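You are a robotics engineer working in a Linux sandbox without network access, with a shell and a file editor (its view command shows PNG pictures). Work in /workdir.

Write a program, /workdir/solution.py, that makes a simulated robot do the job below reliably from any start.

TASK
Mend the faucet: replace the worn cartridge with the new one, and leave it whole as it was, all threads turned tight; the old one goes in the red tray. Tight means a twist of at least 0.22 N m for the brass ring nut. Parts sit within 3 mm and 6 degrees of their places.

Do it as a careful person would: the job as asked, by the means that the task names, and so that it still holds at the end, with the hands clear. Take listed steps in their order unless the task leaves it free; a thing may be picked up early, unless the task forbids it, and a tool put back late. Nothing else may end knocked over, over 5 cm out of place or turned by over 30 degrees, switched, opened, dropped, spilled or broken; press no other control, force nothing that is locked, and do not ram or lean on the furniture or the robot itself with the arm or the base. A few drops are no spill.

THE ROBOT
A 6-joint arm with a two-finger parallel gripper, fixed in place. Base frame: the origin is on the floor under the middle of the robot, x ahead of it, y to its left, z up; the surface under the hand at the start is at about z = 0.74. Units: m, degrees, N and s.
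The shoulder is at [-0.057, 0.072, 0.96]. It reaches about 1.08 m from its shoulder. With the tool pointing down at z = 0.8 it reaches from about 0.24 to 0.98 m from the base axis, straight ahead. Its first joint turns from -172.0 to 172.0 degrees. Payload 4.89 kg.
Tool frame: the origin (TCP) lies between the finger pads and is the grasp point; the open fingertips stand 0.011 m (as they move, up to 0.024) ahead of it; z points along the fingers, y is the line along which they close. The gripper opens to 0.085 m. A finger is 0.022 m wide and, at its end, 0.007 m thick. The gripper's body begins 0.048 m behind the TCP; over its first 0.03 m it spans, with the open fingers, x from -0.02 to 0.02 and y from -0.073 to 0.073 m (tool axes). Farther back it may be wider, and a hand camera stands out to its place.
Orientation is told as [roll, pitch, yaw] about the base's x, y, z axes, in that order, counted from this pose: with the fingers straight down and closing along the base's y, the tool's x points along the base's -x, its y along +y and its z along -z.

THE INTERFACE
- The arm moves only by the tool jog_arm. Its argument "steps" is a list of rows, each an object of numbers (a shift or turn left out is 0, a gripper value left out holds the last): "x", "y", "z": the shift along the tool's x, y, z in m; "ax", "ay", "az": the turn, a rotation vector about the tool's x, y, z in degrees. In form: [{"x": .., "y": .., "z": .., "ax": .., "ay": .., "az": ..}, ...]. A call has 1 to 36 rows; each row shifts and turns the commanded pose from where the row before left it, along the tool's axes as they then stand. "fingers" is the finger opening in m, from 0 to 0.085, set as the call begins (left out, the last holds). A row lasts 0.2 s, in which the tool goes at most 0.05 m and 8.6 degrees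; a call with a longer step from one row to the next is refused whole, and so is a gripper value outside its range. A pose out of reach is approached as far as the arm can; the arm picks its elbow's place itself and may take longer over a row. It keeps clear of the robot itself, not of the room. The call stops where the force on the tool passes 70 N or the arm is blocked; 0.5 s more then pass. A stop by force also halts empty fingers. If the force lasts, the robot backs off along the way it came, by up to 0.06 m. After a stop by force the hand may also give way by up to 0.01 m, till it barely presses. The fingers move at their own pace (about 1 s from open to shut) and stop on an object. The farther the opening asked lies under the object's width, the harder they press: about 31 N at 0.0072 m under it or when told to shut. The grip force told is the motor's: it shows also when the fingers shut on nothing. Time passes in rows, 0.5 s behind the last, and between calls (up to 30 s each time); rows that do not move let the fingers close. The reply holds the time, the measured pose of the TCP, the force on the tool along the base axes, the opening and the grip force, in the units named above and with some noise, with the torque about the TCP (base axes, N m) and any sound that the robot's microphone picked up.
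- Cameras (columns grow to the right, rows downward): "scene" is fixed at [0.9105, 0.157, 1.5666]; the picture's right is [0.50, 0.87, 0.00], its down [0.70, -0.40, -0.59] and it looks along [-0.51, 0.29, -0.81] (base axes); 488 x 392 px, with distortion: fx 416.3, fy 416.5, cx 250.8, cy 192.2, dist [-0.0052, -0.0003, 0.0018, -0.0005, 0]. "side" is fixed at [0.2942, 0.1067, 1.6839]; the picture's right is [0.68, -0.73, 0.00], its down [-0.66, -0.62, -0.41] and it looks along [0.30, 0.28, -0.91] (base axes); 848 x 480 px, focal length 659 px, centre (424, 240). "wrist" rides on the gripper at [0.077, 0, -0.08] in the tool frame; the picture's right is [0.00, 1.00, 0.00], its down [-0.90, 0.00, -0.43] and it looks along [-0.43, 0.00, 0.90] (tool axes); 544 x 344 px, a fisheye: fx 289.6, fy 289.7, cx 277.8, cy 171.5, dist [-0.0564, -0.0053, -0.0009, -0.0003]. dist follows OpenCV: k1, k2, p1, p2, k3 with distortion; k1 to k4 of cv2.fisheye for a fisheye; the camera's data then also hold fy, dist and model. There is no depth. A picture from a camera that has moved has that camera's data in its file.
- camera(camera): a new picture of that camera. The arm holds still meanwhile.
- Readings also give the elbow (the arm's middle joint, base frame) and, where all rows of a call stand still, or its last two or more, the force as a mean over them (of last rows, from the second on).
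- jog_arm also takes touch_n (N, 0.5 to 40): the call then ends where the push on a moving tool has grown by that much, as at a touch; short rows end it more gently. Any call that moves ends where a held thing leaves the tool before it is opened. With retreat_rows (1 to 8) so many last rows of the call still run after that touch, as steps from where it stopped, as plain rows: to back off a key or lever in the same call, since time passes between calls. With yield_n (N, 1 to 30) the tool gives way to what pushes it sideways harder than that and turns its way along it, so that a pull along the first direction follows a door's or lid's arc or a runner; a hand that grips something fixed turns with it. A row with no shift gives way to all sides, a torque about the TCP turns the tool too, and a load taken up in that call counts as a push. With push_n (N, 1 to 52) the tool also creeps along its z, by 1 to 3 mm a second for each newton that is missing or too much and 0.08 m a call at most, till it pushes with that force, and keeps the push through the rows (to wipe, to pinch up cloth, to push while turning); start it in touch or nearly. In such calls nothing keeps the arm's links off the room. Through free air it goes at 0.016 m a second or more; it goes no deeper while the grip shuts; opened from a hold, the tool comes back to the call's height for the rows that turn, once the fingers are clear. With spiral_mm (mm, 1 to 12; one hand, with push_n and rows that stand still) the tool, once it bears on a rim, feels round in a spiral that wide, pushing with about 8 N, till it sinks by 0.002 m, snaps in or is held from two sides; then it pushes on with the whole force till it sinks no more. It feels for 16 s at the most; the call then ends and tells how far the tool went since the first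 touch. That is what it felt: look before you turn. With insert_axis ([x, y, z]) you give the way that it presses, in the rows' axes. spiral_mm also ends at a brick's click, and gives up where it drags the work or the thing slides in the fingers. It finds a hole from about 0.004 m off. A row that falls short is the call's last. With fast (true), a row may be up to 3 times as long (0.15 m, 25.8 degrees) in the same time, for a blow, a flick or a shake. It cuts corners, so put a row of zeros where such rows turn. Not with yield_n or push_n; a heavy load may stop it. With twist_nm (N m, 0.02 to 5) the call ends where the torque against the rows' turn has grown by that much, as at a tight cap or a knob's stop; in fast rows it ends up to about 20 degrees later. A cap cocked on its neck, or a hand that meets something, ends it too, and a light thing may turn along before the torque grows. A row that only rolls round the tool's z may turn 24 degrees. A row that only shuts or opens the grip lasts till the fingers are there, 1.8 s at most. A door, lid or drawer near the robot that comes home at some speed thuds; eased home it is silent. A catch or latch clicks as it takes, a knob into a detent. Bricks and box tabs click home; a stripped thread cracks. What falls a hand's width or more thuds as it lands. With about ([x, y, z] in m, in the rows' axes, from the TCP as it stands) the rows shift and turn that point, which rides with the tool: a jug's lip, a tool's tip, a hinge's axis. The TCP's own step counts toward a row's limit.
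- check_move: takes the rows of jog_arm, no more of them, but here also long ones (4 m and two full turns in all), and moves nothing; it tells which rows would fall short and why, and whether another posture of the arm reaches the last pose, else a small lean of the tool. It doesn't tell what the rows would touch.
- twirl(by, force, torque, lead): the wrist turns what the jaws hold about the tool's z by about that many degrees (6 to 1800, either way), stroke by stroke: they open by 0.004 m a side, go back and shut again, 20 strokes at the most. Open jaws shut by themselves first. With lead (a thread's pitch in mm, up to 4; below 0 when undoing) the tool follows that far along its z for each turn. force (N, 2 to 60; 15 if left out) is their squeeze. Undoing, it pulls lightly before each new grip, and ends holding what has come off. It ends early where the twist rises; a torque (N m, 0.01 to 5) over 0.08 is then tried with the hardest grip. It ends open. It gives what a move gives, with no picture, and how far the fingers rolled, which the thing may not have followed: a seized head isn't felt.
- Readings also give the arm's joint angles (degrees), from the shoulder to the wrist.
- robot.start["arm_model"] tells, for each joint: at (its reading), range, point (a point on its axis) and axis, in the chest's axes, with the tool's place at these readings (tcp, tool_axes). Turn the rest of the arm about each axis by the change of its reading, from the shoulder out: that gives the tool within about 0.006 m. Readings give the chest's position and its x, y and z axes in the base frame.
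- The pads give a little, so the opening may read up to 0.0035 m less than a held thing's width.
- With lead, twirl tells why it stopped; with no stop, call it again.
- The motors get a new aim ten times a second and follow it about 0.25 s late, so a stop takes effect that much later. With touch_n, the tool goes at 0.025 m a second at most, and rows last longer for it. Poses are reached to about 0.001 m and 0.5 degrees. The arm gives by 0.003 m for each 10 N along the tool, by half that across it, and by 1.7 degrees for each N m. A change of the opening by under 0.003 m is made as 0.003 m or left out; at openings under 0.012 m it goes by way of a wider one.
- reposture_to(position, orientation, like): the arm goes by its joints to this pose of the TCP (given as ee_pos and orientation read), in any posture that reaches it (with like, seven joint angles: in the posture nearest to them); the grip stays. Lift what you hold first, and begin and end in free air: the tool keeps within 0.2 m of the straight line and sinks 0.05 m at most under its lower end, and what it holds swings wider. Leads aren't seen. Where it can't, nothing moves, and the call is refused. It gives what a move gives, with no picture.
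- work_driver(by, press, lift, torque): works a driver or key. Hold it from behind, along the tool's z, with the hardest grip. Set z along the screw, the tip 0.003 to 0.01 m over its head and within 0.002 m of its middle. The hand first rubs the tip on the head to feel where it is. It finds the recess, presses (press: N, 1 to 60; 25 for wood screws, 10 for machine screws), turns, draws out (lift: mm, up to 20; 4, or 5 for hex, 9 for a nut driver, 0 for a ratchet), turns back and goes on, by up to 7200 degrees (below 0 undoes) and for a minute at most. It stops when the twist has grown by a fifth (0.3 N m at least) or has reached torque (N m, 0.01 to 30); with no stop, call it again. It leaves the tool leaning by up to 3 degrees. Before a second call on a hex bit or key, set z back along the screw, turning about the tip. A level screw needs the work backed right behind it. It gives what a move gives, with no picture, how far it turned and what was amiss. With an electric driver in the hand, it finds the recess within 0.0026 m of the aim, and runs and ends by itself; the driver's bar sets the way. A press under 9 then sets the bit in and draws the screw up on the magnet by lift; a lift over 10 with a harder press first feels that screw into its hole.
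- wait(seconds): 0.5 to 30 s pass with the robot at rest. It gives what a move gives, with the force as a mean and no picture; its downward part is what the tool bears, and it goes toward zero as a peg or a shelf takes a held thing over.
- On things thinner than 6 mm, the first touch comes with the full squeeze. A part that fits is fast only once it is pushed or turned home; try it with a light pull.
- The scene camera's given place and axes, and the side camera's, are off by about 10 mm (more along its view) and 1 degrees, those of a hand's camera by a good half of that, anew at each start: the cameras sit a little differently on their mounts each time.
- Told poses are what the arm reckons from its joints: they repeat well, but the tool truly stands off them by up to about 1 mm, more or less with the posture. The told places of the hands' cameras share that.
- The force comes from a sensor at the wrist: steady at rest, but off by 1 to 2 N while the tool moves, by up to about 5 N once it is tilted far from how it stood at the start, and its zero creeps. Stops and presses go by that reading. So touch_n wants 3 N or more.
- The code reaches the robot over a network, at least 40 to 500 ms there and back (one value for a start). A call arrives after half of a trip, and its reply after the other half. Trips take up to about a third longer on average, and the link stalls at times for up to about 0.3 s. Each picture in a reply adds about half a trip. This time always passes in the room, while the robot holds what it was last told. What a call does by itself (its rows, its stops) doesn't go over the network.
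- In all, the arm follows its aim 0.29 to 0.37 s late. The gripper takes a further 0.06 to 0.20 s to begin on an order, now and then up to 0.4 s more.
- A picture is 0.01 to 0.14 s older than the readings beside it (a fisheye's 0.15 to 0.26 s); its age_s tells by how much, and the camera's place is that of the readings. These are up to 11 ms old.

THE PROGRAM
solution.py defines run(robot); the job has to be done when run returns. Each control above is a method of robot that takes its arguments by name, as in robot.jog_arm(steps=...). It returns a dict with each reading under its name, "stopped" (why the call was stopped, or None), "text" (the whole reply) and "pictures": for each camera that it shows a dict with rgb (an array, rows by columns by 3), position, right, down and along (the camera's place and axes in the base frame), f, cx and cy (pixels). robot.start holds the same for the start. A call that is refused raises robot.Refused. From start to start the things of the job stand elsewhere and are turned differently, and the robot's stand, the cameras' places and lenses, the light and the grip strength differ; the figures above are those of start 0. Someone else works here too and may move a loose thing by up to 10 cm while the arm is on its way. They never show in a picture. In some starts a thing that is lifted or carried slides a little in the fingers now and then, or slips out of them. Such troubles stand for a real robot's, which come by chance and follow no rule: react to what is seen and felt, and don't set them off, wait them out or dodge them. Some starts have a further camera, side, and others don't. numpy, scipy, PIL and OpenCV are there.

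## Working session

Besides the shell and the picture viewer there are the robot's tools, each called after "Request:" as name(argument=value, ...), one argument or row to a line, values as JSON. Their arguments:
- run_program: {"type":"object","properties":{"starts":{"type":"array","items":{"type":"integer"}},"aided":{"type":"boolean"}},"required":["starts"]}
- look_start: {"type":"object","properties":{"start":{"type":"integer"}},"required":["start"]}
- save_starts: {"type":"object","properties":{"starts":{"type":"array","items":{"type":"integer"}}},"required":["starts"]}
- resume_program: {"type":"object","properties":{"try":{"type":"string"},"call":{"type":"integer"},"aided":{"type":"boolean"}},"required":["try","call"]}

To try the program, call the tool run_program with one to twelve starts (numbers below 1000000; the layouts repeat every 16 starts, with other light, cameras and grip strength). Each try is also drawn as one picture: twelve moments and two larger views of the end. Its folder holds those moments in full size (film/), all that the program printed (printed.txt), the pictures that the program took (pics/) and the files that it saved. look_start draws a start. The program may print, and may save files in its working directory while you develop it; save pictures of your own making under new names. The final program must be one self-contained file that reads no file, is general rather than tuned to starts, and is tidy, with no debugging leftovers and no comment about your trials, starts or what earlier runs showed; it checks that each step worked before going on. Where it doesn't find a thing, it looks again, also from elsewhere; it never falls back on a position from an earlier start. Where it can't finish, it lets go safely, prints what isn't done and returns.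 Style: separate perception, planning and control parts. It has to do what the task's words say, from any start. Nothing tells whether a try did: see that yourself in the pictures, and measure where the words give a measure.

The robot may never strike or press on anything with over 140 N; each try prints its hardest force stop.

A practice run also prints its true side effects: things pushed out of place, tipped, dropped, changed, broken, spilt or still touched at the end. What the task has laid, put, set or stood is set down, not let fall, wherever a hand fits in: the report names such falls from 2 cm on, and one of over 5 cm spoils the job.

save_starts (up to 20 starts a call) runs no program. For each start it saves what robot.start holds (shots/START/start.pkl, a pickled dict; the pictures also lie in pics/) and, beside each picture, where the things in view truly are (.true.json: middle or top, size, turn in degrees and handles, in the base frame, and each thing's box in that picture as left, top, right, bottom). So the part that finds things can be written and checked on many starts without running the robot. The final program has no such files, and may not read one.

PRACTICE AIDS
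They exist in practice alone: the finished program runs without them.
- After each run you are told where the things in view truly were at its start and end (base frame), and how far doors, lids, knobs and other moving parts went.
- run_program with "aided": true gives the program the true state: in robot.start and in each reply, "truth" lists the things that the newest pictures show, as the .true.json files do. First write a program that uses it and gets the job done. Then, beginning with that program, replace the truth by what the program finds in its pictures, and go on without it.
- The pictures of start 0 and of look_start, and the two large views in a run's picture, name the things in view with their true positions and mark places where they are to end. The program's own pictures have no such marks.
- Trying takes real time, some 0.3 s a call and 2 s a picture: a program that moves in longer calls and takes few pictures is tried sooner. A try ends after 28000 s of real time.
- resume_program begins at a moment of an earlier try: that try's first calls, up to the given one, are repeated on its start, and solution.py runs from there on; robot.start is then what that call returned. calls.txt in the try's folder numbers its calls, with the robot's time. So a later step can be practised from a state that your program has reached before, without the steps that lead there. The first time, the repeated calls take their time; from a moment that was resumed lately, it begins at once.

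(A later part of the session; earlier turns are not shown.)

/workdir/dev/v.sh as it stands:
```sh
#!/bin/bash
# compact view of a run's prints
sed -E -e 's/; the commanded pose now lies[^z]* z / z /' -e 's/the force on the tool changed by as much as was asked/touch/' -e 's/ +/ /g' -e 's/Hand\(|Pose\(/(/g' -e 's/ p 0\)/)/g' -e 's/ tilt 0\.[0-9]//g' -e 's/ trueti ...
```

```bash
cd /workdir; ls -ld --time-style=full-iso runs/027* runs/027*/printed.txt; for s in 43; do dev/v.sh 027_start$s 200 | awk '($1>=60 && $1<=260) || $1>=1180 || /LOST/' | grep -v -E "turn_cartr|recover| find_part|is_bare|> put_on" | cut -c1-200 | head -60; done
```

```text
drwxr-xr-x 4 agent agent  4096 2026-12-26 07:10:50.233780117 +0000 runs/027_start40
-rw-r--r-- 1 agent agent  5791 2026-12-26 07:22:13.722430915 +0000 runs/027_start40/printed.txt
drwxr-xr-x 4 agent agent  4096 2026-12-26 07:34:16.397720044 +0000 runs/027_start41
-rw-r--r-- 1 agent agent 26374 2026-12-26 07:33:25.074653518 +0000 runs/027_start41/printed.txt
drwxr-xr-x 4 agent agent  4096 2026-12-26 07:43:32.721696278 +0000 runs/027_start42
-rw-r--r-- 1 agent agent 22760 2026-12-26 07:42:59.933697678 +0000 runs/027_start42/printed.txt
drwxr-xr-x 4 agent agent  4096 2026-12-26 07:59:03.057656533 +0000 runs/027_start43
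-rw-r--r-- 1 agent agent 36233 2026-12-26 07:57:01.965661706 +0000 runs/027_start43/printed.txt
drwxr-xr-x 4 agent agent  4096 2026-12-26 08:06:22.193637772 +0000 runs/027_start44
-rw-r--r-- 1 agent agent 37580 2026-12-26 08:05:08.173640935 +0000 runs/027_start44/printed.txt
drwxr-xr-x 4 agent agent  4096 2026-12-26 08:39:41.525552359 +0000 runs/027_start45
-rw-r--r-- 1 agent agent 47533 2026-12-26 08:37:32.664011628 +0000 runs/027_start45/printed.txt
 75 - inspect lever [0] => ([0.4875 0.5311 0.8614] yaw 0.2 sc 0.58) ERR [0.5 1.1 0.4] yaw 0.2 
 75 - choose_grip lever None [0] => ([0.4875 0.5311 0.8874] yaw 0.2) gap 0.060 
 85 - reach lever ([0.4875 0.5311 0.8874] yaw 0.2) gap 0.060  
 89 * jog_arm heard: pop z 0.9021 gap 0.04 Tz -0.02
 104 - lower ([0.4566 0.4008 0.8083] yaw -80.8 p 70) => True at [0.4568 0.4006 0.8134] F -1.4 
 108 - set_down ([0.4566 0.4008 0.8133] yaw -80.8 p 70) => True 
 108 TOPPLE lever [0.4566 0.4008 0.8133]
 115 TRUE moved chrome lever [0.517 0.53 0.879] -> [0.453 0.404 0.758] yaw -90.0 tilt 0
 118 - inspect lever [0] => ([0.4534 0.4351 0.7405] yaw -89.4 sc 0.48) ERR [0.4 1.1 0.5] yaw 0.6 cpu 28
 153 - inspect dome [0] => ([0.4871 0.5311 0.8263] yaw 0.1 sc 0.49) ERR [0.1 1.1 0.3] yaw 0.1 
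 153 - choose_grip dome None [0] => ([0.4871 0.5311 0.8523] yaw 36.1) gap 0.073 
 164 - reach dome ([0.4871 0.5311 0.8523] yaw 36.1) gap 0.073  
 203 - lower ([0.2193 0.4138 0.7694] yaw 44.8 p 70) => True at [0.2202 0.4145 0.7744] F -2.1 
 207 - set_down ([0.2193 0.4138 0.7744] yaw 44.8 p 70) => True 
 207 TOPPLE dome [0.2193 0.4138 0.7744]
 214 TRUE moved chrome dome cover [0.487 0.53 0.841] -> [0.247 0.437 0.756] yaw -105.0 tilt 180
 217 - inspect dome [0] => ([0.2471 0.438 0.7715] yaw -0.6 tilt 179.9 sc 0.40) TOPPLED true centre [0.247, 0.437, 0.756] yaw -105.0 tilt 180 z [0.74, 0.771] mine [0.2471 0.438 0.756 ] cpu 11
 217 > find_axis [call 79]
 244 < find_axis => True ([0.4874 0.5309 0.7407] yaw 0.1 sc 0.00)([0.3682 0.4246 0.7405] yaw 36.8 sc 0.43)[-0.002 -0.0016 -0.0161 0.0003 -0.0008 0.0046] 
 244 > take_off nut [call 88]
 252 - inspect nut [0] => ([0.4876 0.5307 0.8282] yaw -0.1 sc 0.53) ERR [0.6 0.7 0.2] yaw -0.1 
 252 - choose_grip nut None [0] => ([0.4876 0.5307 0.8522] yaw 24.0) gap 0.066 
 1223 - inspect dome [3] => ([0.4841 0.5311 0.8261] yaw -1.0 tilt 1.1 sc 0.30) TOPPLED true centre [0.277, 0.393, 0.766] yaw -141.0 tilt 90 z [0.73, 0.803] mine [0.4841 0.5314 0.8416] cpu 24
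 1294 - inspect dome [4] => ([0.2854 0.3898 0.7407] yaw -0.0 sc 0.14) TOPPLED true centre [0.277, 0.393, 0.766] yaw -141.0 tilt 90 z [0.73, 0.803] mine [0.2854 0.3898 0.7562] cpu 13
 1294 - choose_grip dome 0.1173 [0] => ([0.484 0.5316 0.8521] yaw -20.3) gap 0.073 
 1318 - reach dome ([0.484 0.5316 0.8521] yaw -20.3) gap 0.073  
 1320 ! put_on Mishap the fingers did not close on the part
 1331 - inspect dome [0] => ([0.4851 0.5308 0.8252] yaw -1.4 tilt 1.6 sc 0.35) TOPPLED true centre [0.277, 0.393, 0.766] yaw -141.0 tilt 90 z [0.73, 0.803] mine [0.4849 0.5311 0.8407] 
 1331 - choose_grip dome 0.1173 [1] => ([0.4847 0.5314 0.8512] yaw 3.7) gap 0.073 
 1343 - reach dome ([0.4847 0.5314 0.8512] yaw 3.7) gap 0.073  
 1345 ! put_on Mishap the fingers did not close on the part
 1356 - inspect dome [0] => ([0.4844 0.5315 0.8263] yaw -0.4 tilt 1.5 sc 0.29) TOPPLED true centre [0.277, 0.393, 0.766] yaw -141.0 tilt 90 z [0.73, 0.803] mine [0.4842 0.5318 0.8418] cpu 22
 1356 - choose_grip dome 0.1173 [2] => ([0.484 0.532 0.8523] yaw -44.3) gap 0.073 
 1388 - reach dome ([0.484 0.532 0.8523] yaw -44.3) gap 0.073  
 1390 ! put_on Mishap the fingers did not close on the part
 1402 - inspect dome [0] => ([0.4871 0.5307 0.8219] yaw -0.3 tilt 1.1 sc 0.50) TOPPLED true centre [0.277, 0.393, 0.766] yaw -141.0 tilt 90 z [0.73, 0.803] mine [0.4869 0.5305 0.8374] cpu 3
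 1402 - choose_grip dome 0.1173 [3] => ([0.4868 0.5303 0.8479] yaw 27.7) gap 0.073 
 1417 - reach dome ([0.4868 0.5303 0.8479] yaw 27.7) gap 0.073  
 1420 ! put_on Mishap the fingers did not close on the part
 1431 - inspect dome [0] => ([0.4842 0.5316 0.8267] yaw -0.4 tilt 1.1 sc 0.29) TOPPLED true centre [0.277, 0.393, 0.766] yaw -141.0 tilt 90 z [0.73, 0.803] mine [0.484 0.5318 0.8422] cpu 22
 1431 - choose_grip dome 0.1173 [4] => ([0.4839 0.5319 0.8527] yaw -68.3) gap 0.073 
 1468 - reach dome ([0.4839 0.5319 0.8527] yaw -68.3) gap 0.073  
 1470 ! put_on Mishap the fingers did not close on the part
 1482 - inspect dome [0] => ([0.484 0.5309 0.8266] yaw 0.4 tilt 1.7 sc 0.29) TOPPLED true centre [0.277, 0.393, 0.766] yaw -141.0 tilt 90 z [0.73, 0.803] mine [0.4839 0.5314 0.8421] cpu 25
 1482 - choose_grip dome 0.1173 [5] => ([0.4838 0.5317 0.8526] yaw 51.7) gap 0.073 
 1517 - reach dome ([0.4838 0.5317 0.8526] yaw 51.7) gap 0.073  
 1520 ! put_on Mishap the fingers did not close on the part
 1532 - inspect dome [0] => ([0.4851 0.5315 0.826 ] yaw -1.4 tilt 2.3 sc 0.31) TOPPLED true centre [0.277, 0.393, 0.766] yaw -141.0 tilt 90 z [0.73, 0.803] mine [0.4846 0.5318 0.8415] cpu 25
 1532 - choose_grip dome 0.1173 [6] => ([0.4842 0.532 0.852 ] yaw -92.3) gap 0.073 
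 1569 - reach dome ([0.4842 0.532 0.852 ] yaw -92.3) gap 0.073  
 1571 ! put_on Mishap the fingers did not close on the part
 1584 - inspect dome [0] => ([0.4841 0.5309 0.8262] yaw -1.6 tilt 1.4 sc 0.31) TOPPLED true centre [0.277, 0.393, 0.766] yaw -141.0 tilt 90 z [0.73, 0.803] mine [0.4841 0.5313 0.8417] cpu 23
 1584 - choose_grip dome 0.1173 [7] => ([0.4841 0.5315 0.8522] yaw 159.6) gap 0.073 
 1619 - reach dome ([0.4841 0.5315 0.8522] yaw 159.6) gap 0.073  
 1622 ! put_on Mishap the fingers did not close on the part
 1634 - inspect dome [0] => ([0.4854 0.5258 0.831 ] yaw 149.3 tilt 16.4 sc 0.26) TOPPLED true centre [0.277, 0.393, 0.766] yaw -141.0 tilt 90 z [0.73, 0.803] mine [0.4828 0.5293 0.8458] cpu 18
 1634 - choose_grip dome 0.1173 [8] => ([0.481 0.5316 0.8559] yaw 182.8) gap 0.073 
 1663 - reach dome ([0.481 0.5316 0.8559] yaw 182.8) gap 0.073  
 1666 ! put_on Mishap the fingers did not close on the part
 1679 - inspect dome [0] => ([0.4855 0.5307 0.8245] yaw -0.5 tilt 1.6 sc 0.38) TOPPLED true centre [0.277, 0.393, 0.766] yaw -141.0 tilt 90 z [0.73, 0.803] mine [0.4852 0.531 0.84 ] 
```

```bash
cd /workdir && dev/v.sh 027_start40 200 | tail -5; echo; dev/v.sh 027_start42 200 | awk '$1>=380 || /LOST/' | grep -v -E "turn_cartr|recover| find_part|> put_on|reach|push|TRUE" | cut -c1-180 | head -70
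```

```text
 382 - inspect nut [0] => ([0.4166 0.6501 0.7393] yaw -73.1 sc 0.72) ERR [-0.4 -0.9 -0.7] yaw -112.1 
 388 - find_part lever [0.3576 0.6036 0.757 ] 0.03 [0] => ([0.3579 0.6038 0.7397] yaw -77.4 sc 0.45) 
 388 - inspect lever [0] => ([0.3579 0.6038 0.7397] yaw -77.4 sc 0.45) ERR [ 0.1 -0.6 -0.3] yaw 0.6 
 388 - choose_grip nut None [0] => ([0.4164 0.65 0.7633] yaw 52.2) gap 0.066 
 400 - reach nut ([0.4164 0.65 0.7633] yaw 52.2) gap 0.066  

 380 - parking_place nut ([-0.0002 -0. 0.0241] yaw -132.1 tilt 179.6 sc 0.00) 0.0472 77.5 => ([0.3578 0.5291 0.7649] yaw 77.5) 
 386 - is_bare arr => True 
 394 - lower ([0.3578 0.5291 0.7599] yaw 77.5) => True at [0.3571 0.5292 0.7644] F 0.1 
 398 - set_down ([0.3578 0.5291 0.7649] yaw 77.5) => True 
 405 - inspect nut [0] => ([0.3575 0.5296 0.7398] yaw -36.0 sc 0.74) ERR [ 0.5 -0.4 -0.2] yaw -63.0 
 405 < take_off => True 
 411 - inspect nut [0] => ([0.3576 0.5296 0.7398] yaw 167.6 sc 0.75) ERR [ 0.6 -0.4 -0.2] yaw 140.6 
 411 - choose_grip nut None [0] => ([0.3578 0.5296 0.7638] yaw 53.6) gap 0.066 
 474 - lower ([0.25 0.3962 0.7656] yaw 88.6 p 70) => True at [0.2498 0.3967 0.7701] F -3.3 
 479 - set_down ([0.25 0.3962 0.7706] yaw 88.6 p 70) => True 
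 479 TOPPLE nut [0.25 0.3962 0.7706]
 488 - inspect nut [0] => ([0.2505 0.4207 0.7567] yaw -0.5 tilt 179.9 sc 0.51) TOPPLED true centre [0.25, 0.422, 0.748] yaw -61.0 tilt 180 z [0.74, 0.756] mine [0.2505 0.4207 0.748
 503 - inspect nut [0] => ([0.2507 0.4208 0.7566] yaw 0.0 tilt 180.0 sc 0.52) TOPPLED true centre [0.25, 0.422, 0.748] yaw -61.0 tilt 180 z [0.74, 0.756] mine [0.2507 0.4208 0.7486
 503 - choose_grip nut 0.001139 [0] => ([0.2465 0.4165 0.769 ] yaw 45.6 p -30) gap 0.066 
 525 - parking_place nut ([0.0011 0.0007 0.0138] yaw -169.7 tilt 30.1 sc 0.00) 0.0476 45.5 => ([0.2578 0.3691 0.7697] yaw -50.3 p 60) cpu 4
 541 - is_bare arr => True 
 548 - lower ([0.2578 0.3691 0.7647] yaw -50.3 p 60) => True at [0.258 0.3691 0.7707] F 1.3 
 553 - set_down ([0.2578 0.3691 0.7697] yaw -50.3 p 60) => True 
 553 < put_on => False 
 564 - inspect nut [0] => ([0.2549 0.3822 0.7638] yaw 132.2 tilt 90.0 sc 0.47) TOPPLED true centre [0.249, 0.389, 0.764] yaw -140.0 tilt 90 z [0.732, 0.795] mine [0.2498 0.3883 0.7
 564 - choose_grip nut 0.001139 [0] => ([0.2433 0.3959 0.7742] yaw -49.9 p -30) gap 0.066 
 583 - parking_place nut ([-0.0097 -0.0001 0.0188] yaw -88.6 tilt 119.7 sc 0.00) 0.046 -49.5 => ([0.1978 0.4991 0.7601] yaw 9.7 p 60) cpu 4
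 597 - is_bare arr => True 
 606 - lower ([0.1978 0.4991 0.7551] yaw 9.7 p 60) => True at [0.1978 0.4992 0.7604] F -1.2 
 610 - set_down ([0.1978 0.4991 0.7601] yaw 9.7 p 60) => True 
 610 < put_on => False 
 619 - inspect nut [0] => ([0.1864 0.4972 0.7392] yaw 167.7 sc 0.71) ERR [ 1.4 0.2 -0.8] yaw -142.3 
 619 - choose_grip nut 0.001139 [0] => ([0.1866 0.4972 0.7632] yaw 61.4) gap 0.066 
 654 - lower ([0.4878 0.5291 0.8537] yaw 39.7) => True at [0.4873 0.5294 0.8553] F 0.4 
 654 - feel_home ([0.4878 0.5291 0.8567] yaw 39.7) 0.008 0.0035 (0, 0) => True 
 670 - inspect nut => ([0.4877 0.5288 0.8324] yaw -0.0 sc 0.58) ERR [ 0.7 -1.2 0.4] yaw 72.0 
 670 < put_on => True 
 674 - inspect nut [0] => ([0.4879 0.5292 0.8321] yaw -91.5 sc 0.59) ERR [ 0.9 -0.8 0.1] yaw -19.5 
 674 - choose_grip nut None [0] => ([0.4881 0.529 0.8561] yaw 24.0) gap 0.066 
 739 - lower ([0.2449 0.3901 0.7656] yaw 90.4 p 70) => True at [0.2451 0.3902 0.7706] F -1.5 
 744 - set_down ([0.2449 0.3901 0.7706] yaw 90.4 p 70) => True 
 744 TOPPLE nut [0.2449 0.3901 0.7706]
 753 - inspect nut [0] => ([0.2491 0.4136 0.7566] yaw -0.3 tilt 179.9 sc 0.53) TOPPLED true centre [0.249, 0.414, 0.748] yaw -2.0 tilt 180 z [0.74, 0.756] mine [0.2491 0.4136 0.748
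 768 - inspect nut [0] => ([0.2488 0.4135 0.7567] yaw -0.5 tilt 180.0 sc 0.49) TOPPLED true centre [0.249, 0.414, 0.748] yaw -2.0 tilt 180 z [0.74, 0.756] mine [0.2488 0.4135 0.748
 768 - choose_grip nut 0.001139 [0] => ([0.2454 0.4086 0.769 ] yaw 54.9 p -30) gap 0.066 
 790 - parking_place nut ([ 0.0008 -0.0008 0.0142] yaw -160.5 tilt 29.8 sc 0.00) 0.0464 54.8 => ([0.2578 0.3691 0.7701] yaw -50.3 p 60) cpu 5
 806 - is_bare arr => True 
 814 - lower ([0.2578 0.3691 0.7651] yaw -50.3 p 60) => True at [0.2584 0.369 0.7701] F 1.2 
 819 - set_down ([0.2578 0.3691 0.7701] yaw -50.3 p 60) => True 
 819 < put_on => False 
 829 - inspect nut [0] => ([0.2506 0.3789 0.7636] yaw 139.0 tilt 90.0 sc 0.46) TOPPLED true centre [0.245, 0.386, 0.763] yaw -141.0 tilt 90 z [0.732, 0.794] mine [0.2455 0.385 0.76
 829 - choose_grip nut 0.001139 [0] => ([0.2455 0.385 0.7836] yaw 39.5) gap 0.036 
 829 FACE GRIP
 844 - parking_place nut ([ 0.0001 -0.0078 0.0197] yaw -0.2 tilt 89.8 sc 0.00) 0.0156 39.3 => ([0.3578 0.5291 0.7835] yaw 39.5) 
 850 - is_bare arr => True 
 858 - lower ([0.3578 0.5291 0.7785] yaw 39.5) => True at [0.3582 0.5293 0.7834] F 0.7 
 863 - set_down ([0.3578 0.5291 0.7835] yaw 39.5) => True 
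 863 < put_on => False 
 870 - inspect nut [0] => ([0.3643 0.5216 0.7636] yaw 130.8 tilt 90.0 sc 0.47) TOPPLED true centre [0.358, 0.528, 0.763] yaw -140.0 tilt 90 z [0.732, 0.794] mine [0.3591 0.5277 0.7
 870 - choose_grip nut 0.001139 [0] => ([0.3527 0.5354 0.774 ] yaw -50.1 p -30) gap 0.066 
 893 - parking_place nut ([-0.0103 0.0007 0.0175] yaw -89.4 tilt 119.8 sc 0.00) 0.046 -50 => ([0.1978 0.4991 0.7601] yaw 9.7 p 60) cpu 4
 906 - is_bare arr => True 
 914 - lower ([0.1978 0.4991 0.7551] yaw 9.7 p 60) => True at [0.1983 0.4997 0.7606] F -0.7 
 919 - set_down ([0.1978 0.4991 0.7601] yaw 9.7 p 60) => True 
 919 < put_on => False 
 928 - inspect nut [0] => ([0.1887 0.4977 0.739 ] yaw -165.4 sc 0.69) ERR [ 0.7 -0.3 -1. ] yaw -54.4 
 928 - choose_grip nut 0.001139 [0] => ([0.1887 0.4976 0.763 ] yaw 62.6) gap 0.066 
 964 - lower ([0.4878 0.5291 0.8537] yaw 39.7) => True at [0.4875 0.5297 0.8558] F 0.1 
 964 - feel_home ([0.4878 0.5291 0.8567] yaw 39.7) 0.008 0.0035 (0, 0) => True 
 980 - inspect nut => ([0.4878 0.5291 0.8323] yaw -0.0 sc 0.58) ERR [ 0.8 -0.9 0.3] yaw 135.0 
 980 < put_on => True 
 988 - inspect dome [0] => ([0.3981 0.3338 0.7714] yaw -1.9 tilt 179.9 sc 0.41) TOPPLED true centre [0.398, 0.334, 0.756] yaw 146.0 tilt 180 z [0.74, 0.771] mine [0.3982 0.3337 0.7
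 988 - choose_grip dome 0.001139 [0] => ([0.3997 0.3237 0.775 ] yaw 98.7 p -58) gap 0.073 
 1009 ! parking_place Trouble there is no room to put the dome down
 1009 ! put_on Trouble there is no room to put the dome down
```

```bash
cd /workdir && for s in 41 44; do echo == $s; dev/v.sh 027_start$s 200 | awk '($1>=400 && $1<=1150) || /LOST/' | grep -E "TOPPLE |FACE|choose_grip|parking_place|Mishap|inspect" | sed -E 's/TOPPLED true centre (.*) z .*/T \1/' | cut -c1-150 | head -40; done
```

```text
== 41
 430 TOPPLE nut [0.6182 0.3933 0.7705]
 440 - inspect nut [0] => ([0.6368 0.3664 0.7556] yaw -132.4 tilt 176.5 sc 0.53) T [0.638, 0.367, 0.748] yaw 108.0 tilt 180
 457 - inspect nut [0] => ([0.6354 0.3683 0.7579] yaw 173.3 tilt 174.7 sc 0.47) T [0.638, 0.367, 0.748] yaw 108.0 tilt 180
 457 - choose_grip nut -0.1041 [0] => ([0.631 0.3649 0.7685] yaw 27.3 p -30) gap 0.068 
 478 - parking_place nut ([0.001 0.0012 0.0118] yaw -33.7 tilt 27.6 sc 0.00) 0.0472 27.1 => ([0.6265 0.38 0.7678] yaw -57.3 p 63) 
 512 - inspect nut [0] => ([0.6195 0.3925 0.7633] yaw -61.0 tilt 90.0 sc 0.41) T [0.616, 0.399, 0.764] yaw 33.0 tilt 90
 512 - choose_grip nut -0.1041 [0] => ([0.6097 0.4076 0.7736] yaw -56.8 p -30) gap 0.066 
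 534 - parking_place nut ([-0.0105 0.0005 0.0186] yaw 85.9 tilt 120.1 sc 0.00) 0.0461 -56.7 => ([0.7265 0.4 0.7597] yaw -57.3 p 60) 
 567 - inspect nut [0] => ([0.7138 0.4194 0.7384] yaw 132.5 tilt 2.1 sc 0.74) ERR [-0.2 0.4 -1.6] yaw 97.5 
 567 - choose_grip nut -0.1041 [0] => ([0.7129 0.4195 0.7624] yaw 28.7) gap 0.066 
 612 - inspect nut => ([0.6362 0.5297 0.8319] yaw -0.1 sc 0.54) ERR [-0.8 -0.3 -0.1] yaw -38.1 
 616 - inspect nut [0] => ([0.6361 0.5296 0.8323] yaw -0.2 tilt 1.0 sc 0.55) ERR [-0.9 -0.4 0.3] yaw -38.2 
 616 - choose_grip nut None [0] => ([0.6359 0.53 0.8563] yaw 11.9) gap 0.066 
 654 TOPPLE nut [0.6495 0.3926 0.7699]
 663 - inspect nut [0] => ([0.673 0.3791 0.756 ] yaw -0.5 tilt 179.9 sc 0.51) T [0.673, 0.379, 0.748] yaw 122.0 tilt 180
 682 - inspect nut [0] => ([0.6727 0.3791 0.7561] yaw 1.8 tilt 179.9 sc 0.48) T [0.673, 0.379, 0.748] yaw 122.0 tilt 180
 682 - choose_grip nut -0.1041 [0] => ([0.6674 0.3764 0.7685] yaw 27.1 p -30) gap 0.066 
 700 - parking_place nut ([ 0.0014 -0. 0.0147] yaw -98.6 tilt 29.9 sc 0.00) 0.0468 26.8 => ([0.6365 0.38 0.7694] yaw -57.3 p 60) 
 735 - inspect nut [0] => ([0.6316 0.3915 0.7632] yaw -57.4 tilt 90.0 sc 0.43) T [0.628, 0.398, 0.764] yaw 32.0 tilt 90
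 735 - choose_grip nut -0.1041 [0] => ([0.6273 0.3983 0.7832] yaw 32.5) gap 0.036 
 735 FACE GRIP
 752 - parking_place nut ([-0.0002 -0.0076 0.0196] yaw 180.0 tilt 89.6 sc 0.00) 0.0157 32.5 => ([0.4065 0.56 0.7829] yaw 32.7) 
 778 - inspect nut [0] => ([0.4117 0.5514 0.763 ] yaw -64.7 tilt 90.0 sc 0.42) T [0.408, 0.559, 0.763] yaw 33.0 tilt 90
 794 - inspect new cartridge [0] => ([0.4714 0.5193 0.7395] yaw -96.4 sc 0.53) ERR [-0.5 -0.6 -0.5] yaw 1.6 cpu 4
 794 - choose_grip nut -0.1041 [0] => ([0.4018 0.5664 0.7734] yaw -56.7 p -30) gap 0.066 
 813 - parking_place nut ([-0.01 -0.0002 0.0186] yaw -93.9 tilt 120.1 sc 0.00) 0.0461 -56.9 => ([0.4265 0.45 0.7597] yaw -57.3 p 60) 
 847 - inspect nut [0] => ([0.4217 0.4569 0.7388] yaw -49.9 tilt 2.5 sc 0.69) ERR [-0.3 -1.1 -1.2] yaw -82.9 
 863 - inspect new cartridge [0] => ([0.4715 0.5193 0.7395] yaw -96.4 sc 0.52) ERR [-0.5 -0.6 -0.5] yaw 1.6 cpu 4
 863 - choose_grip nut -0.1041 [0] => ([0.4213 0.4578 0.7627] yaw 40.2) gap 0.066 
 908 - inspect nut => ([0.6358 0.5301 0.8324] yaw -0.2 sc 0.52) ERR [-1.2 0.1 0.4] yaw -25.2 
 916 - inspect dome [0] => ([0.5395 0.3218 0.771 ] yaw -0.6 tilt 179.9 sc 0.40) T [0.541, 0.321, 0.756] yaw 137.0 tilt 180
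 916 - choose_grip dome -0.1041 [0] => ([0.5412 0.3118 0.7745] yaw 99.1 p -58) gap 0.073 
 938 - parking_place dome ([-0.0022 0.0004 0.0104] yaw 74.3 tilt 58.5 sc 0.00) 0.054 99.5 => ([0.6365 0.38 0.7658] yaw -57.3 p 72) cpu 3
 977 - inspect dome [0] => ([0.635 0.3881 0.7399] yaw 1.3 sc 0.52) ERR [-0. 0.1 -0.1] yaw -89.7 
 977 - choose_grip dome -0.1041 [0] => ([0.635 0.3881 0.7659] yaw 25.7) gap 0.073 
 1023 - inspect dome => ([0.6369 0.5304 0.8276] yaw -0.1 sc 0.50) ERR [-0.1 0.4 0.6] yaw -77.1 truetilt 1 
 1030 - inspect lever [0] => ([0.5205 0.4864 0.74 ] yaw -57.0 sc 0.47) ERR [-1. -1.3 -0. ] yaw 2.0 cpu 3
 1048 - inspect new cartridge [0] => ([0.4714 0.5194 0.7395] yaw -96.2 sc 0.52) ERR [-0.6 -0.4 -0.5] yaw 1.8 cpu 4
 1048 - choose_grip lever -0.1041 [0] => ([0.5206 0.4864 0.766 ] yaw -57.0) gap 0.060 
 1102 - inspect lever => ([0.6369 0.5302 0.8609] yaw -0.5 sc 0.45) ERR [-0.2 0.2 -1.1] yaw 1.5 
== 44
 434 TOPPLE nut [0.6837 0.3063 0.7697]
 445 - inspect nut [0] => ([0.679 0.2809 0.7565] yaw -1.2 tilt 179.9 sc 0.49) T [0.68, 0.281, 0.748] yaw 81.0 tilt 180
 464 - inspect nut [0] => ([0.6789 0.2808 0.7564] yaw 0.9 tilt 180.0 sc 0.45) T [0.68, 0.281, 0.748] yaw 81.0 tilt 180
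 464 - choose_grip nut 0.1579 [0] => ([0.6729 0.2798 0.7688] yaw 9.3 p -30) gap 0.066 
 486 - parking_place nut ([ 0.0007 -0. 0.014 ] yaw -107.1 tilt 29.8 sc 0.00) 0.0475 8.9 => ([0.4367 0.3502 0.77 ] yaw -62.3 p 60) cpu 4
 522 - inspect nut [0] => ([0.4347 0.3638 0.7636] yaw -46.3 tilt 90.0 sc 0.43) T [0.431, 0.37, 0.764] yaw 28.0 tilt 90
 522 - choose_grip nut 0.1579 [0] => ([0.4261 0.3796 0.774 ] yaw -61.6 p -30) gap 0.066 
 541 - parking_place nut ([-0.0108 0.0001 0.0167] yaw 98.0 tilt 120.4 sc 0.00) 0.0459 -61.6 => ([0.6767 0.3102 0.7602] yaw -82.3 p 60) cpu 4
 578 - inspect nut [0] => ([0.6745 0.3199 0.7399] yaw 146.1 tilt 1.4 sc 0.76) ERR [-0.5 -0.1 -0.1] yaw 109.1 
 578 - choose_grip nut 0.1579 [0] => ([0.6749 0.3203 0.7638] yaw 16.0) gap 0.066 
 619 - inspect nut => ([0.6867 0.4802 0.8322] yaw 0.2 sc 0.56) ERR [-0.3 0.2 0.2] yaw -49.8 
 624 - inspect nut [0] => ([0.6864 0.4805 0.8319] yaw -149.3 tilt 2.0 sc 0.56) ERR [-0.6 0.5 -0.1] yaw 160.7 
 624 - choose_grip nut None [0] => ([0.6871 0.4801 0.8558] yaw -11.8) gap 0.066 
 666 TOPPLE nut [0.682 0.32 0.7698]
 676 - inspect nut [0] => ([0.6802 0.2956 0.7563] yaw 168.1 tilt 177.2 sc 0.50) T [0.681, 0.295, 0.748] yaw 29.0 tilt 180
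 695 - inspect nut [0] => ([0.6801 0.2953 0.7565] yaw 1.9 tilt 180.0 sc 0.48) T [0.681, 0.295, 0.748] yaw 29.0 tilt 180
 695 - choose_grip nut 0.1579 [0] => ([0.6742 0.2941 0.7688] yaw 11.7 p -30) gap 0.066 
 717 - parking_place nut ([0.0012 0.0006 0.0145] yaw -131.3 tilt 30.0 sc 0.00) 0.0475 11.7 => ([0.4367 0.3502 0.7699] yaw -62.3 p 60) cpu 4
 754 - inspect nut [0] => ([0.424 0.3588 0.7636] yaw -63.9 tilt 90.0 sc 0.46) T [0.421, 0.366, 0.764] yaw 28.0 tilt 90
 754 - choose_grip nut 0.1579 [0] => ([0.4203 0.3659 0.7836] yaw 27.6) gap 0.036 
 754 FACE GRIP
 772 - parking_place nut ([-0.001 -0.008 0.0201] yaw 180.0 tilt 89.7 sc 0.00) 0.0157 27.6 => ([0.5567 0.4602 0.7839] yaw 27.6) 
 797 - inspect nut [0] => ([0.568 0.4564 0.7636] yaw -59.4 tilt 90.0 sc 0.45) T [0.565, 0.463, 0.764] yaw 28.0 tilt 90
 797 - choose_grip nut 0.1579 [0] => ([0.5595 0.4722 0.774 ] yaw -61.9 p -30) gap 0.066 
 818 - parking_place nut ([-0.01 0.0001 0.0185] yaw -88.4 tilt 119.7 sc 0.00) 0.0475 -61.9 => ([0.6767 0.3302 0.76 ] yaw -82.3 p 60) cpu 4
 855 - inspect nut [0] => ([0.6743 0.3397 0.7384] yaw -107.2 sc 0.75) ERR [-0.7 0.7 -1.6] yaw 173.8 
 855 - choose_grip nut 0.1579 [0] => ([0.6745 0.3396 0.7624] yaw 17.0) gap 0.066 
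 905 - inspect nut => ([0.6868 0.4802 0.8317] yaw 0.2 sc 0.57) ERR [-0.2 0.2 -0.3] yaw -88.8 
 912 - inspect dome [0] => ([0.4801 0.5055 0.7715] yaw -0.3 tilt 180.0 sc 0.39) T [0.481, 0.505, 0.756] yaw 140.0 tilt 180
 912 - choose_grip dome 0.1579 [0] => ([0.4753 0.5019 0.7699] yaw 36.8 p -30) gap 0.073 
 934 - parking_place dome ([-0.0056 0.0003 0.0012] yaw -27.4 tilt 29.7 sc 0.00) 0.0548 37.2 => ([0.5267 0.4902 0.7727] yaw -62.3 p 60) cpu 4
 970 - inspect dome [0] => ([0.5238 0.5007 0.7405] yaw 0.0 sc 0.17) T [0.525, 0.504, 0.767] yaw 28.0 tilt 90
 1032 - inspect dome [1] => ([0.6863 0.4798 0.8216] yaw 0.6 tilt 1.8 sc 0.47) T [0.525, 0.504, 0.767] yaw 28.0 tilt 90
 1032 - choose_grip dome 0.1579 [0] => ([0.6856 0.4803 0.8476] yaw -20.5) gap 0.073 
 1048 ! put_on Mishap the fingers did not close on the part
 1059 - inspect dome [0] => ([0.6966 0.4765 0.8428] yaw 169.7 tilt 74.2 sc 0.25) T [0.525, 0.504, 0.767] yaw 28.0 tilt 90
 1130 - inspect dome [1] => ([0.5239 0.5001 0.7405] yaw 0.1 sc 0.18) T [0.525, 0.504, 0.767] yaw 28.0 tilt 90
```

```bash
cd /workdir; cat mk.sh; wc -l src/*; cat src/00_head.py src/10_parts.py
```

```text
#!/bin/bash
cd /workdir
if [ "$1" = final ]; then cat src/*.py > solution.py; elif [ "$1" = drop ]; then cat src/*.py dev/tail.py dev/drop.py > solution.py; else cat src/*.py dev/tail.py > solution.py; fi
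python -c "import ast;ast.parse(open('solution.py').read())" && python -c "import solution" && wc -l solution.py
   59 src/00_head.py
  246 src/10_parts.py
  258 src/20_camera.py
   87 src/30_fit.py
  275 src/40_find.py
  269 src/50_plan.py
  125 src/60_arm.py
  403 src/70_job.py
 1722 total
"""Replaces the cartridge of a single-lever faucet.

Perception calibrates the hand camera on the table's grain and finds every part by
fitting its outline to the pictures.  Planning chooses resting places, grips and routes.
Control moves the arm and feels each part home.  Job runs the steps and checks each one.
Units are m, degrees and N, in the robot's base frame unless said otherwise.
"""
import copy
import itertools
from dataclasses import dataclass, field, replace
from functools import cached_property

import cv2
import numpy as np
from scipy import ndimage
from scipy.optimize import least_squares
from scipy.spatial import cKDTree
from scipy.spatial.transform import Rotation

UP = np.array([0.0, 0.0, 1.0])
TABLE_GUESS = 0.74


class Trouble(Exception):
    """A step could not be done."""


class Mishap(Exception):
    """A part slipped or was not where it was seen; the step can be begun again."""


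def turn(axis, degrees):
    return Rotation.from_euler(axis, degrees, degrees=True).as_matrix()


def heading(degrees):
    return np.array([np.cos(np.radians(degrees)), np.sin(np.radians(degrees)), 0.0])


def bearing(vector):
    return np.degrees(np.arctan2(vector[1], vector[0]))


def wrap(degrees, period=360.0):
    return (degrees + period / 2) % period - period / 2


def at_height(point, z):
    return np.array([point[0], point[1], z], float)


def unit(vectors):
    return vectors / np.maximum(np.linalg.norm(vectors, axis=-1, keepdims=True), 1e-12)


def apart(a, b):
    """Distance between two points as seen from above."""
    return float(np.hypot(a[0] - b[0], a[1] - b[1]))


# ---------------------------------------------------------------- the parts and the hand

OPEN = 0.085


def fingertip(gap):
    """How far the fingertips stand ahead of the TCP at this opening."""
    return np.sqrt(0.0572 ** 2 - (gap / 2 - 0.005) ** 2) - 0.0325


@dataclass
class Pose:
    """Where a shape stands, and the share of its outline that the pictures bear out."""
    position: np.ndarray
    axes: np.ndarray = field(default_factory=lambda: np.eye(3))
    score: float = 0.0

    @property
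    def yaw(self):
        return bearing(self.axes[:, 0])

    @property
    def tilt(self):
        return np.degrees(np.arccos(np.clip(self.axes[2, 2], -1, 1)))

    def place(self, points):
        return self.position + np.asarray(points) @ self.axes.T

    def local(self, points):
        return (np.asarray(points) - self.position) @ self.axes

    def spun(self, degrees):
        """After a turn about its own z."""
        return replace(self, axes=self.axes @ turn("z", degrees))

    def moved(self, step, pivot):
        """After a shift step[:3] and a turn step[3:] (radians) about the pivot."""
        spin = Rotation.from_rotvec(step[3:]).as_matrix()
        return Pose(pivot + spin @ (self.position - pivot) + step[:3], spin @ self.axes)


@dataclass
class Hand:
    """A pose of the tool.  Its yaw is not wrapped, so it also tells how far the wrist is wound."""
    position: np.ndarray
    yaw: float
    pitch: float = 0.0
    roll: float = 0.0

    @property
    def axes(self):
        return turn("xyz", (self.roll, self.pitch, self.yaw)) * (-1, 1, -1)

    def shifted(self, shift):
        return replace(self, position=self.position + shift)

    def raised(self, rise):
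        return self.shifted(rise * UP)

    def at(self, z):
        return replace(self, position=at_height(self.position, z))

    def towards(self, other, share):
        return Hand(*(a + share * (b - a) for a, b in zip(vars(self).values(), vars(other).values())))

    def grasp_of(self, pose):
        """A pose in the room, told in the tool's frame."""
        return Pose((pose.position - self.position) @ self.axes, self.axes.T @ pose.axes)

    def carries(self, grasp):
        """A pose in the tool's frame, told in the room."""
        return Pose(self.position + self.axes @ grasp.position, self.axes @ grasp.axes)


class Lathe:
    """A solid of revolution about z; its (radius, z) profile in mm runs anticlockwise."""

    def __init__(self, profile, spacing=2.5):
        self.profile = np.array(profile, float)
        self.spacing = spacing
        self.section = np.zeros((4 * int(self.profile[:, 1].max()) + 12, 4 * int(self.profile[:, 0].max()) + 12), np.uint8)
        cv2.fillPoly(self.section, [np.round(4 * self.profile + (0, 4)).astype(np.int32)], 1)

    def inside(self, points):
        row = np.clip(np.round(4000 * points[..., 2]).astype(int) + 4, 0, self.section.shape[0] - 1)
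        column = np.minimum(np.round(4000 * np.hypot(points[..., 0], points[..., 1])).astype(int), self.section.shape[1] - 1)
        return self.section[row, column] > 0

    def edges(self):
        """Rows of: point, tangent, and the normals of the two faces that meet there."""
        sides = np.roll(self.profile, -1, 0) - self.profile
        normals = unit(sides[:, ::-1] * (1, -1))
        rows = []

        def spun(flat, angles):
            return np.stack(np.broadcast_arrays(flat[0] * np.cos(angles), flat[0] * np.sin(angles), flat[1]), -1)

        for corner, side, before, normal in zip(self.profile, sides, np.roll(normals, 1, 0), normals):
            angles = np.linspace(0, 2 * np.pi, int(2 * np.pi * corner[0] / self.spacing), endpoint=False)
            rows.append([spun(corner / 1000, angles), spun((1, 0), angles + np.pi / 2),
                         spun(before, angles), spun(normal, angles)])
            angles, count = np.arange(48) * np.pi / 24, int(round(np.linalg.norm(side) / self.spacing))
            for share in (np.arange(count) + 0.5) / max(count, 1) if abs(normal[0]) > 0.1 and corner[0] else ():
                rows.append([spun((corner + share * side) / 1000, angles), spun(unit(side), angles),
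                             spun(normal, angles - np.pi / 48), spun(normal, angles + np.pi / 48)])
        return np.concatenate([np.stack(row, 1) for row in rows])


class Block:
    """A box of this size in mm about the origin."""

    def __init__(self, size, spacing=2.5):
        self.half, self.spacing = np.array(size) / 2000, spacing / 1000

    def inside(self, points):
        return (np.abs(points) < self.half).all(-1)

    def edges(self):
        rows = []
        for along in range(3):
            tangent, u, v = np.roll(np.eye(3), -along, 0)
            count = max(1, int(2 * self.half[along] / self.spacing))
            for share in (np.arange(count) + 0.5) * 2 / count - 1:
                for first, second in ((u, v), (u, -v), (-u, v), (-u, -v)):
                    rows.append([(share * tangent + first + second) * self.half, tangent, first, second])
        return np.array(rows)


class Placed:
    """A solid with its origin at this place in mm, turned by `pitch` about y."""

    def __init__(self, solid, origin, pitch=0.0):
        self.solid, self.origin, self.axes = solid, np.array(origin) / 1000, turn("y", pitch)

    def inside(self, points):
        return self.solid.inside((points - self.origin) @ self.axes)

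    def edges(self):
        rows = self.solid.edges() @ self.axes.T
        rows[:, 0] += self.origin
        return rows


class Shape:
    """A union of solids, in a frame at the middle of the part's foot."""

    def __init__(self, *solids):
        self.solids = solids
        self.points, self.tangents, first, second = np.concatenate([s.edges() for s in solids]).transpose(1, 0, 2)
        self.faces = np.stack([first, second])
        self.crease = (first * second).sum(-1) < np.cos(np.radians(35))
        self.low, self.high = self.points.min(0), self.points.max(0)
        self.middle = np.array([0.0, 0.0, self.high[2] / 2])

    def inside(self, points):
        return np.any([solid.inside(points) for solid in self.solids], 0)

    def outline(self, eye):
        """Points and tangents of the creases and the silhouette that an eye at this place sees."""
        sight = unit(eye - self.points)
        front = (self.faces * sight).sum(-1) > 0
        drawn = np.flatnonzero((front[0] != front[1]) | (self.crease & front[0]))
        start = self.points[drawn] + 0.0007 * unit(self.faces[:, drawn].sum(0))
        path = start[:, None] + sight[drawn, None] * (np.arange(1, 19)[:, None] ** 1.35 * 0.0012)
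        drawn = drawn[~self.inside(path).any(1)]
        return self.points[drawn], self.tangents[drawn]


def rod(radius, length):
    return Lathe([(0, 0), (radius, 0), (radius, length), (0, length)], spacing=4)


HANDLE = Block((63, 16, 4))
LUG = Placed(Block((6, 3, 10), spacing=1.2), (0, -18.5, 34))
BOARD = (Placed(Block((170, 100, 16.4), spacing=5), (26, 0, 8.2)),
         *[Placed(Block((24, 22, 2), spacing=4), (26, y, 1)) for y in (-61, 61)])
SPOUT = (Placed(rod(10.5, 105), (18, 0, 47), 76.5), Placed(rod(9, 38), (120, 0, 71), 133))
TRUNK = Lathe([(0, 16), (30, 16), (30, 20), (26, 20), (26, 86), (20, 86), (20, 97), (0, 97)], spacing=4)

LEVER = Shape(Lathe([(0, 0), (19.5, 0), (20, 21), (17, 26.3), (0, 26.3)]), Placed(HANDLE, (48, 0, 26), -11))
DOME = Shape(Lathe([(24.5, 0), (26.7, 0), (26.7, 17), (25, 24), (22, 28), (16, 31), (13, 31), (13, 29), (24.5, 19)]))
NUT = Shape(Lathe([(20.5, 0), (23.1, 0), (23.1, 16), (12.7, 16), (12.7, 13.7), (20.5, 13.7)]))
CARTRIDGE = Shape(Lathe([(0, 0), (17.2, 0), (17.2, 41.5), (12, 41.5), (12, 53), (0, 53)]),
                  Placed(Block((9, 9, 24.4)), (0, 0, 65.2)), LUG)
TRAY = Shape(*[Placed(Block((3, 84, 28), spacing=4), (x, 0, 14)) for x in (-53.5, 53.5)],
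             *[Placed(Block((94, 3, 28), spacing=4), (0, y, 14)) for y in (-48.5, 48.5)])
BODY = Shape(*BOARD, *SPOUT, TRUNK)
WHOLE = Shape(*BOARD, *SPOUT, Placed(HANDLE, (48, 0, 147), -11),
              Lathe([(0, 16), (30, 16), (30, 20), (26, 20), (26.5, 103), (25, 110), (19.5, 116), (20, 142), (17, 147.3),
                     (0, 147.3)], spacing=4))

BOARD_TOP, TRAY_FLOOR = 0.016, 0.004
ASKEW, FALLEN = 6, 30


@dataclass(eq=False)
class Part:
    """A loose part of the faucet, and what is known of where it is."""
    name: str
    shape: Shape
    seat: float        # its foot above the table when it is put into the faucet
    rim: float         # how far above its seat it first meets the faucet
    slack: float       # stopping less than this above its seat, it is past every rim
    hold: float        # the TCP above its foot when it is gripped standing
    width: float       # between the pads then
    grips: tuple       # the yaws of the hand on it then, best first
    pinches: tuple     # where it can be gripped across its axis, best first: distance from its foot, and its girth there
    balance: float     # let go with less tilt than this, it comes to stand
    rests: tuple       # how it can rest on a table, standing first: roll, pitch, and the yaws worth telling apart
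    leans: tuple       # the same for resting against something
    colour: str = "other"
    pose: Pose = None
    seated: bool = True
    astray: bool = False        # it has slipped, and has not been seen clearly since
    tipped_at: tuple = ()       # where it was set down since it last stood

    @property
    def round(self):
        return self.shape in (DOME, NUT)

    @property
    def middle(self):
        return self.pose.place(self.shape.middle)


def faucet_parts():
    """The lever, dome, nut, worn cartridge and new cartridge."""
    anyhow = range(0, 360, 12)

    def propped(tilt):
        return (0, tilt, anyhow), (0, 180 - tilt, anyhow)

    lever = Part("lever", LEVER, seat=0.121, rim=0.014, slack=0.009, hold=0.026, width=0.040, pinches=((0.002, 0.039),),
                 grips=(0, 180, 20, -20, 160, 200, 40, -40, 140, 220), balance=50,
                 rests=((0, 0, anyhow), (90, 9, anyhow), (-90, 9, anyhow), (180, -4.6, anyhow)),
                 leans=tuple((roll, 0, anyhow) for roll in (120, -120, 150, -150)))
    dome = Part("dome", DOME, seat=0.086, rim=0.018, slack=0.009, hold=0.026, width=0.053, pinches=((0.012, 0.053),),
                grips=tuple(anyhow), balance=55, rests=((0, 0, [0]), (180, 0, [0])), leans=propped(25) + propped(70))
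    nut = Part("nut", NUT, seat=0.092, rim=0.008, slack=0.0035, hold=0.024, width=0.046, pinches=((0.012, 0.046),),
               grips=tuple(anyhow), balance=35, rests=((0, 0, [0]), (180, 0, [0]), (0, 90, anyhow)), leans=propped(25),
               colour="brass")
    worn = Part("worn cartridge", CARTRIDGE, seat=0.059, rim=0.038, slack=0.007, hold=0.079, width=0.009,
                pinches=((0.022, 0.0344), (0.068, 0.011)), grips=(0, 90, 180, 270), balance=30,
                rests=((0, 0, [0, 30, 60]), (0, 90, anyhow)), leans=propped(68))
    return lever, dome, nut, worn, replace(worn, name="new cartridge", colour="blue", seated=False)
```

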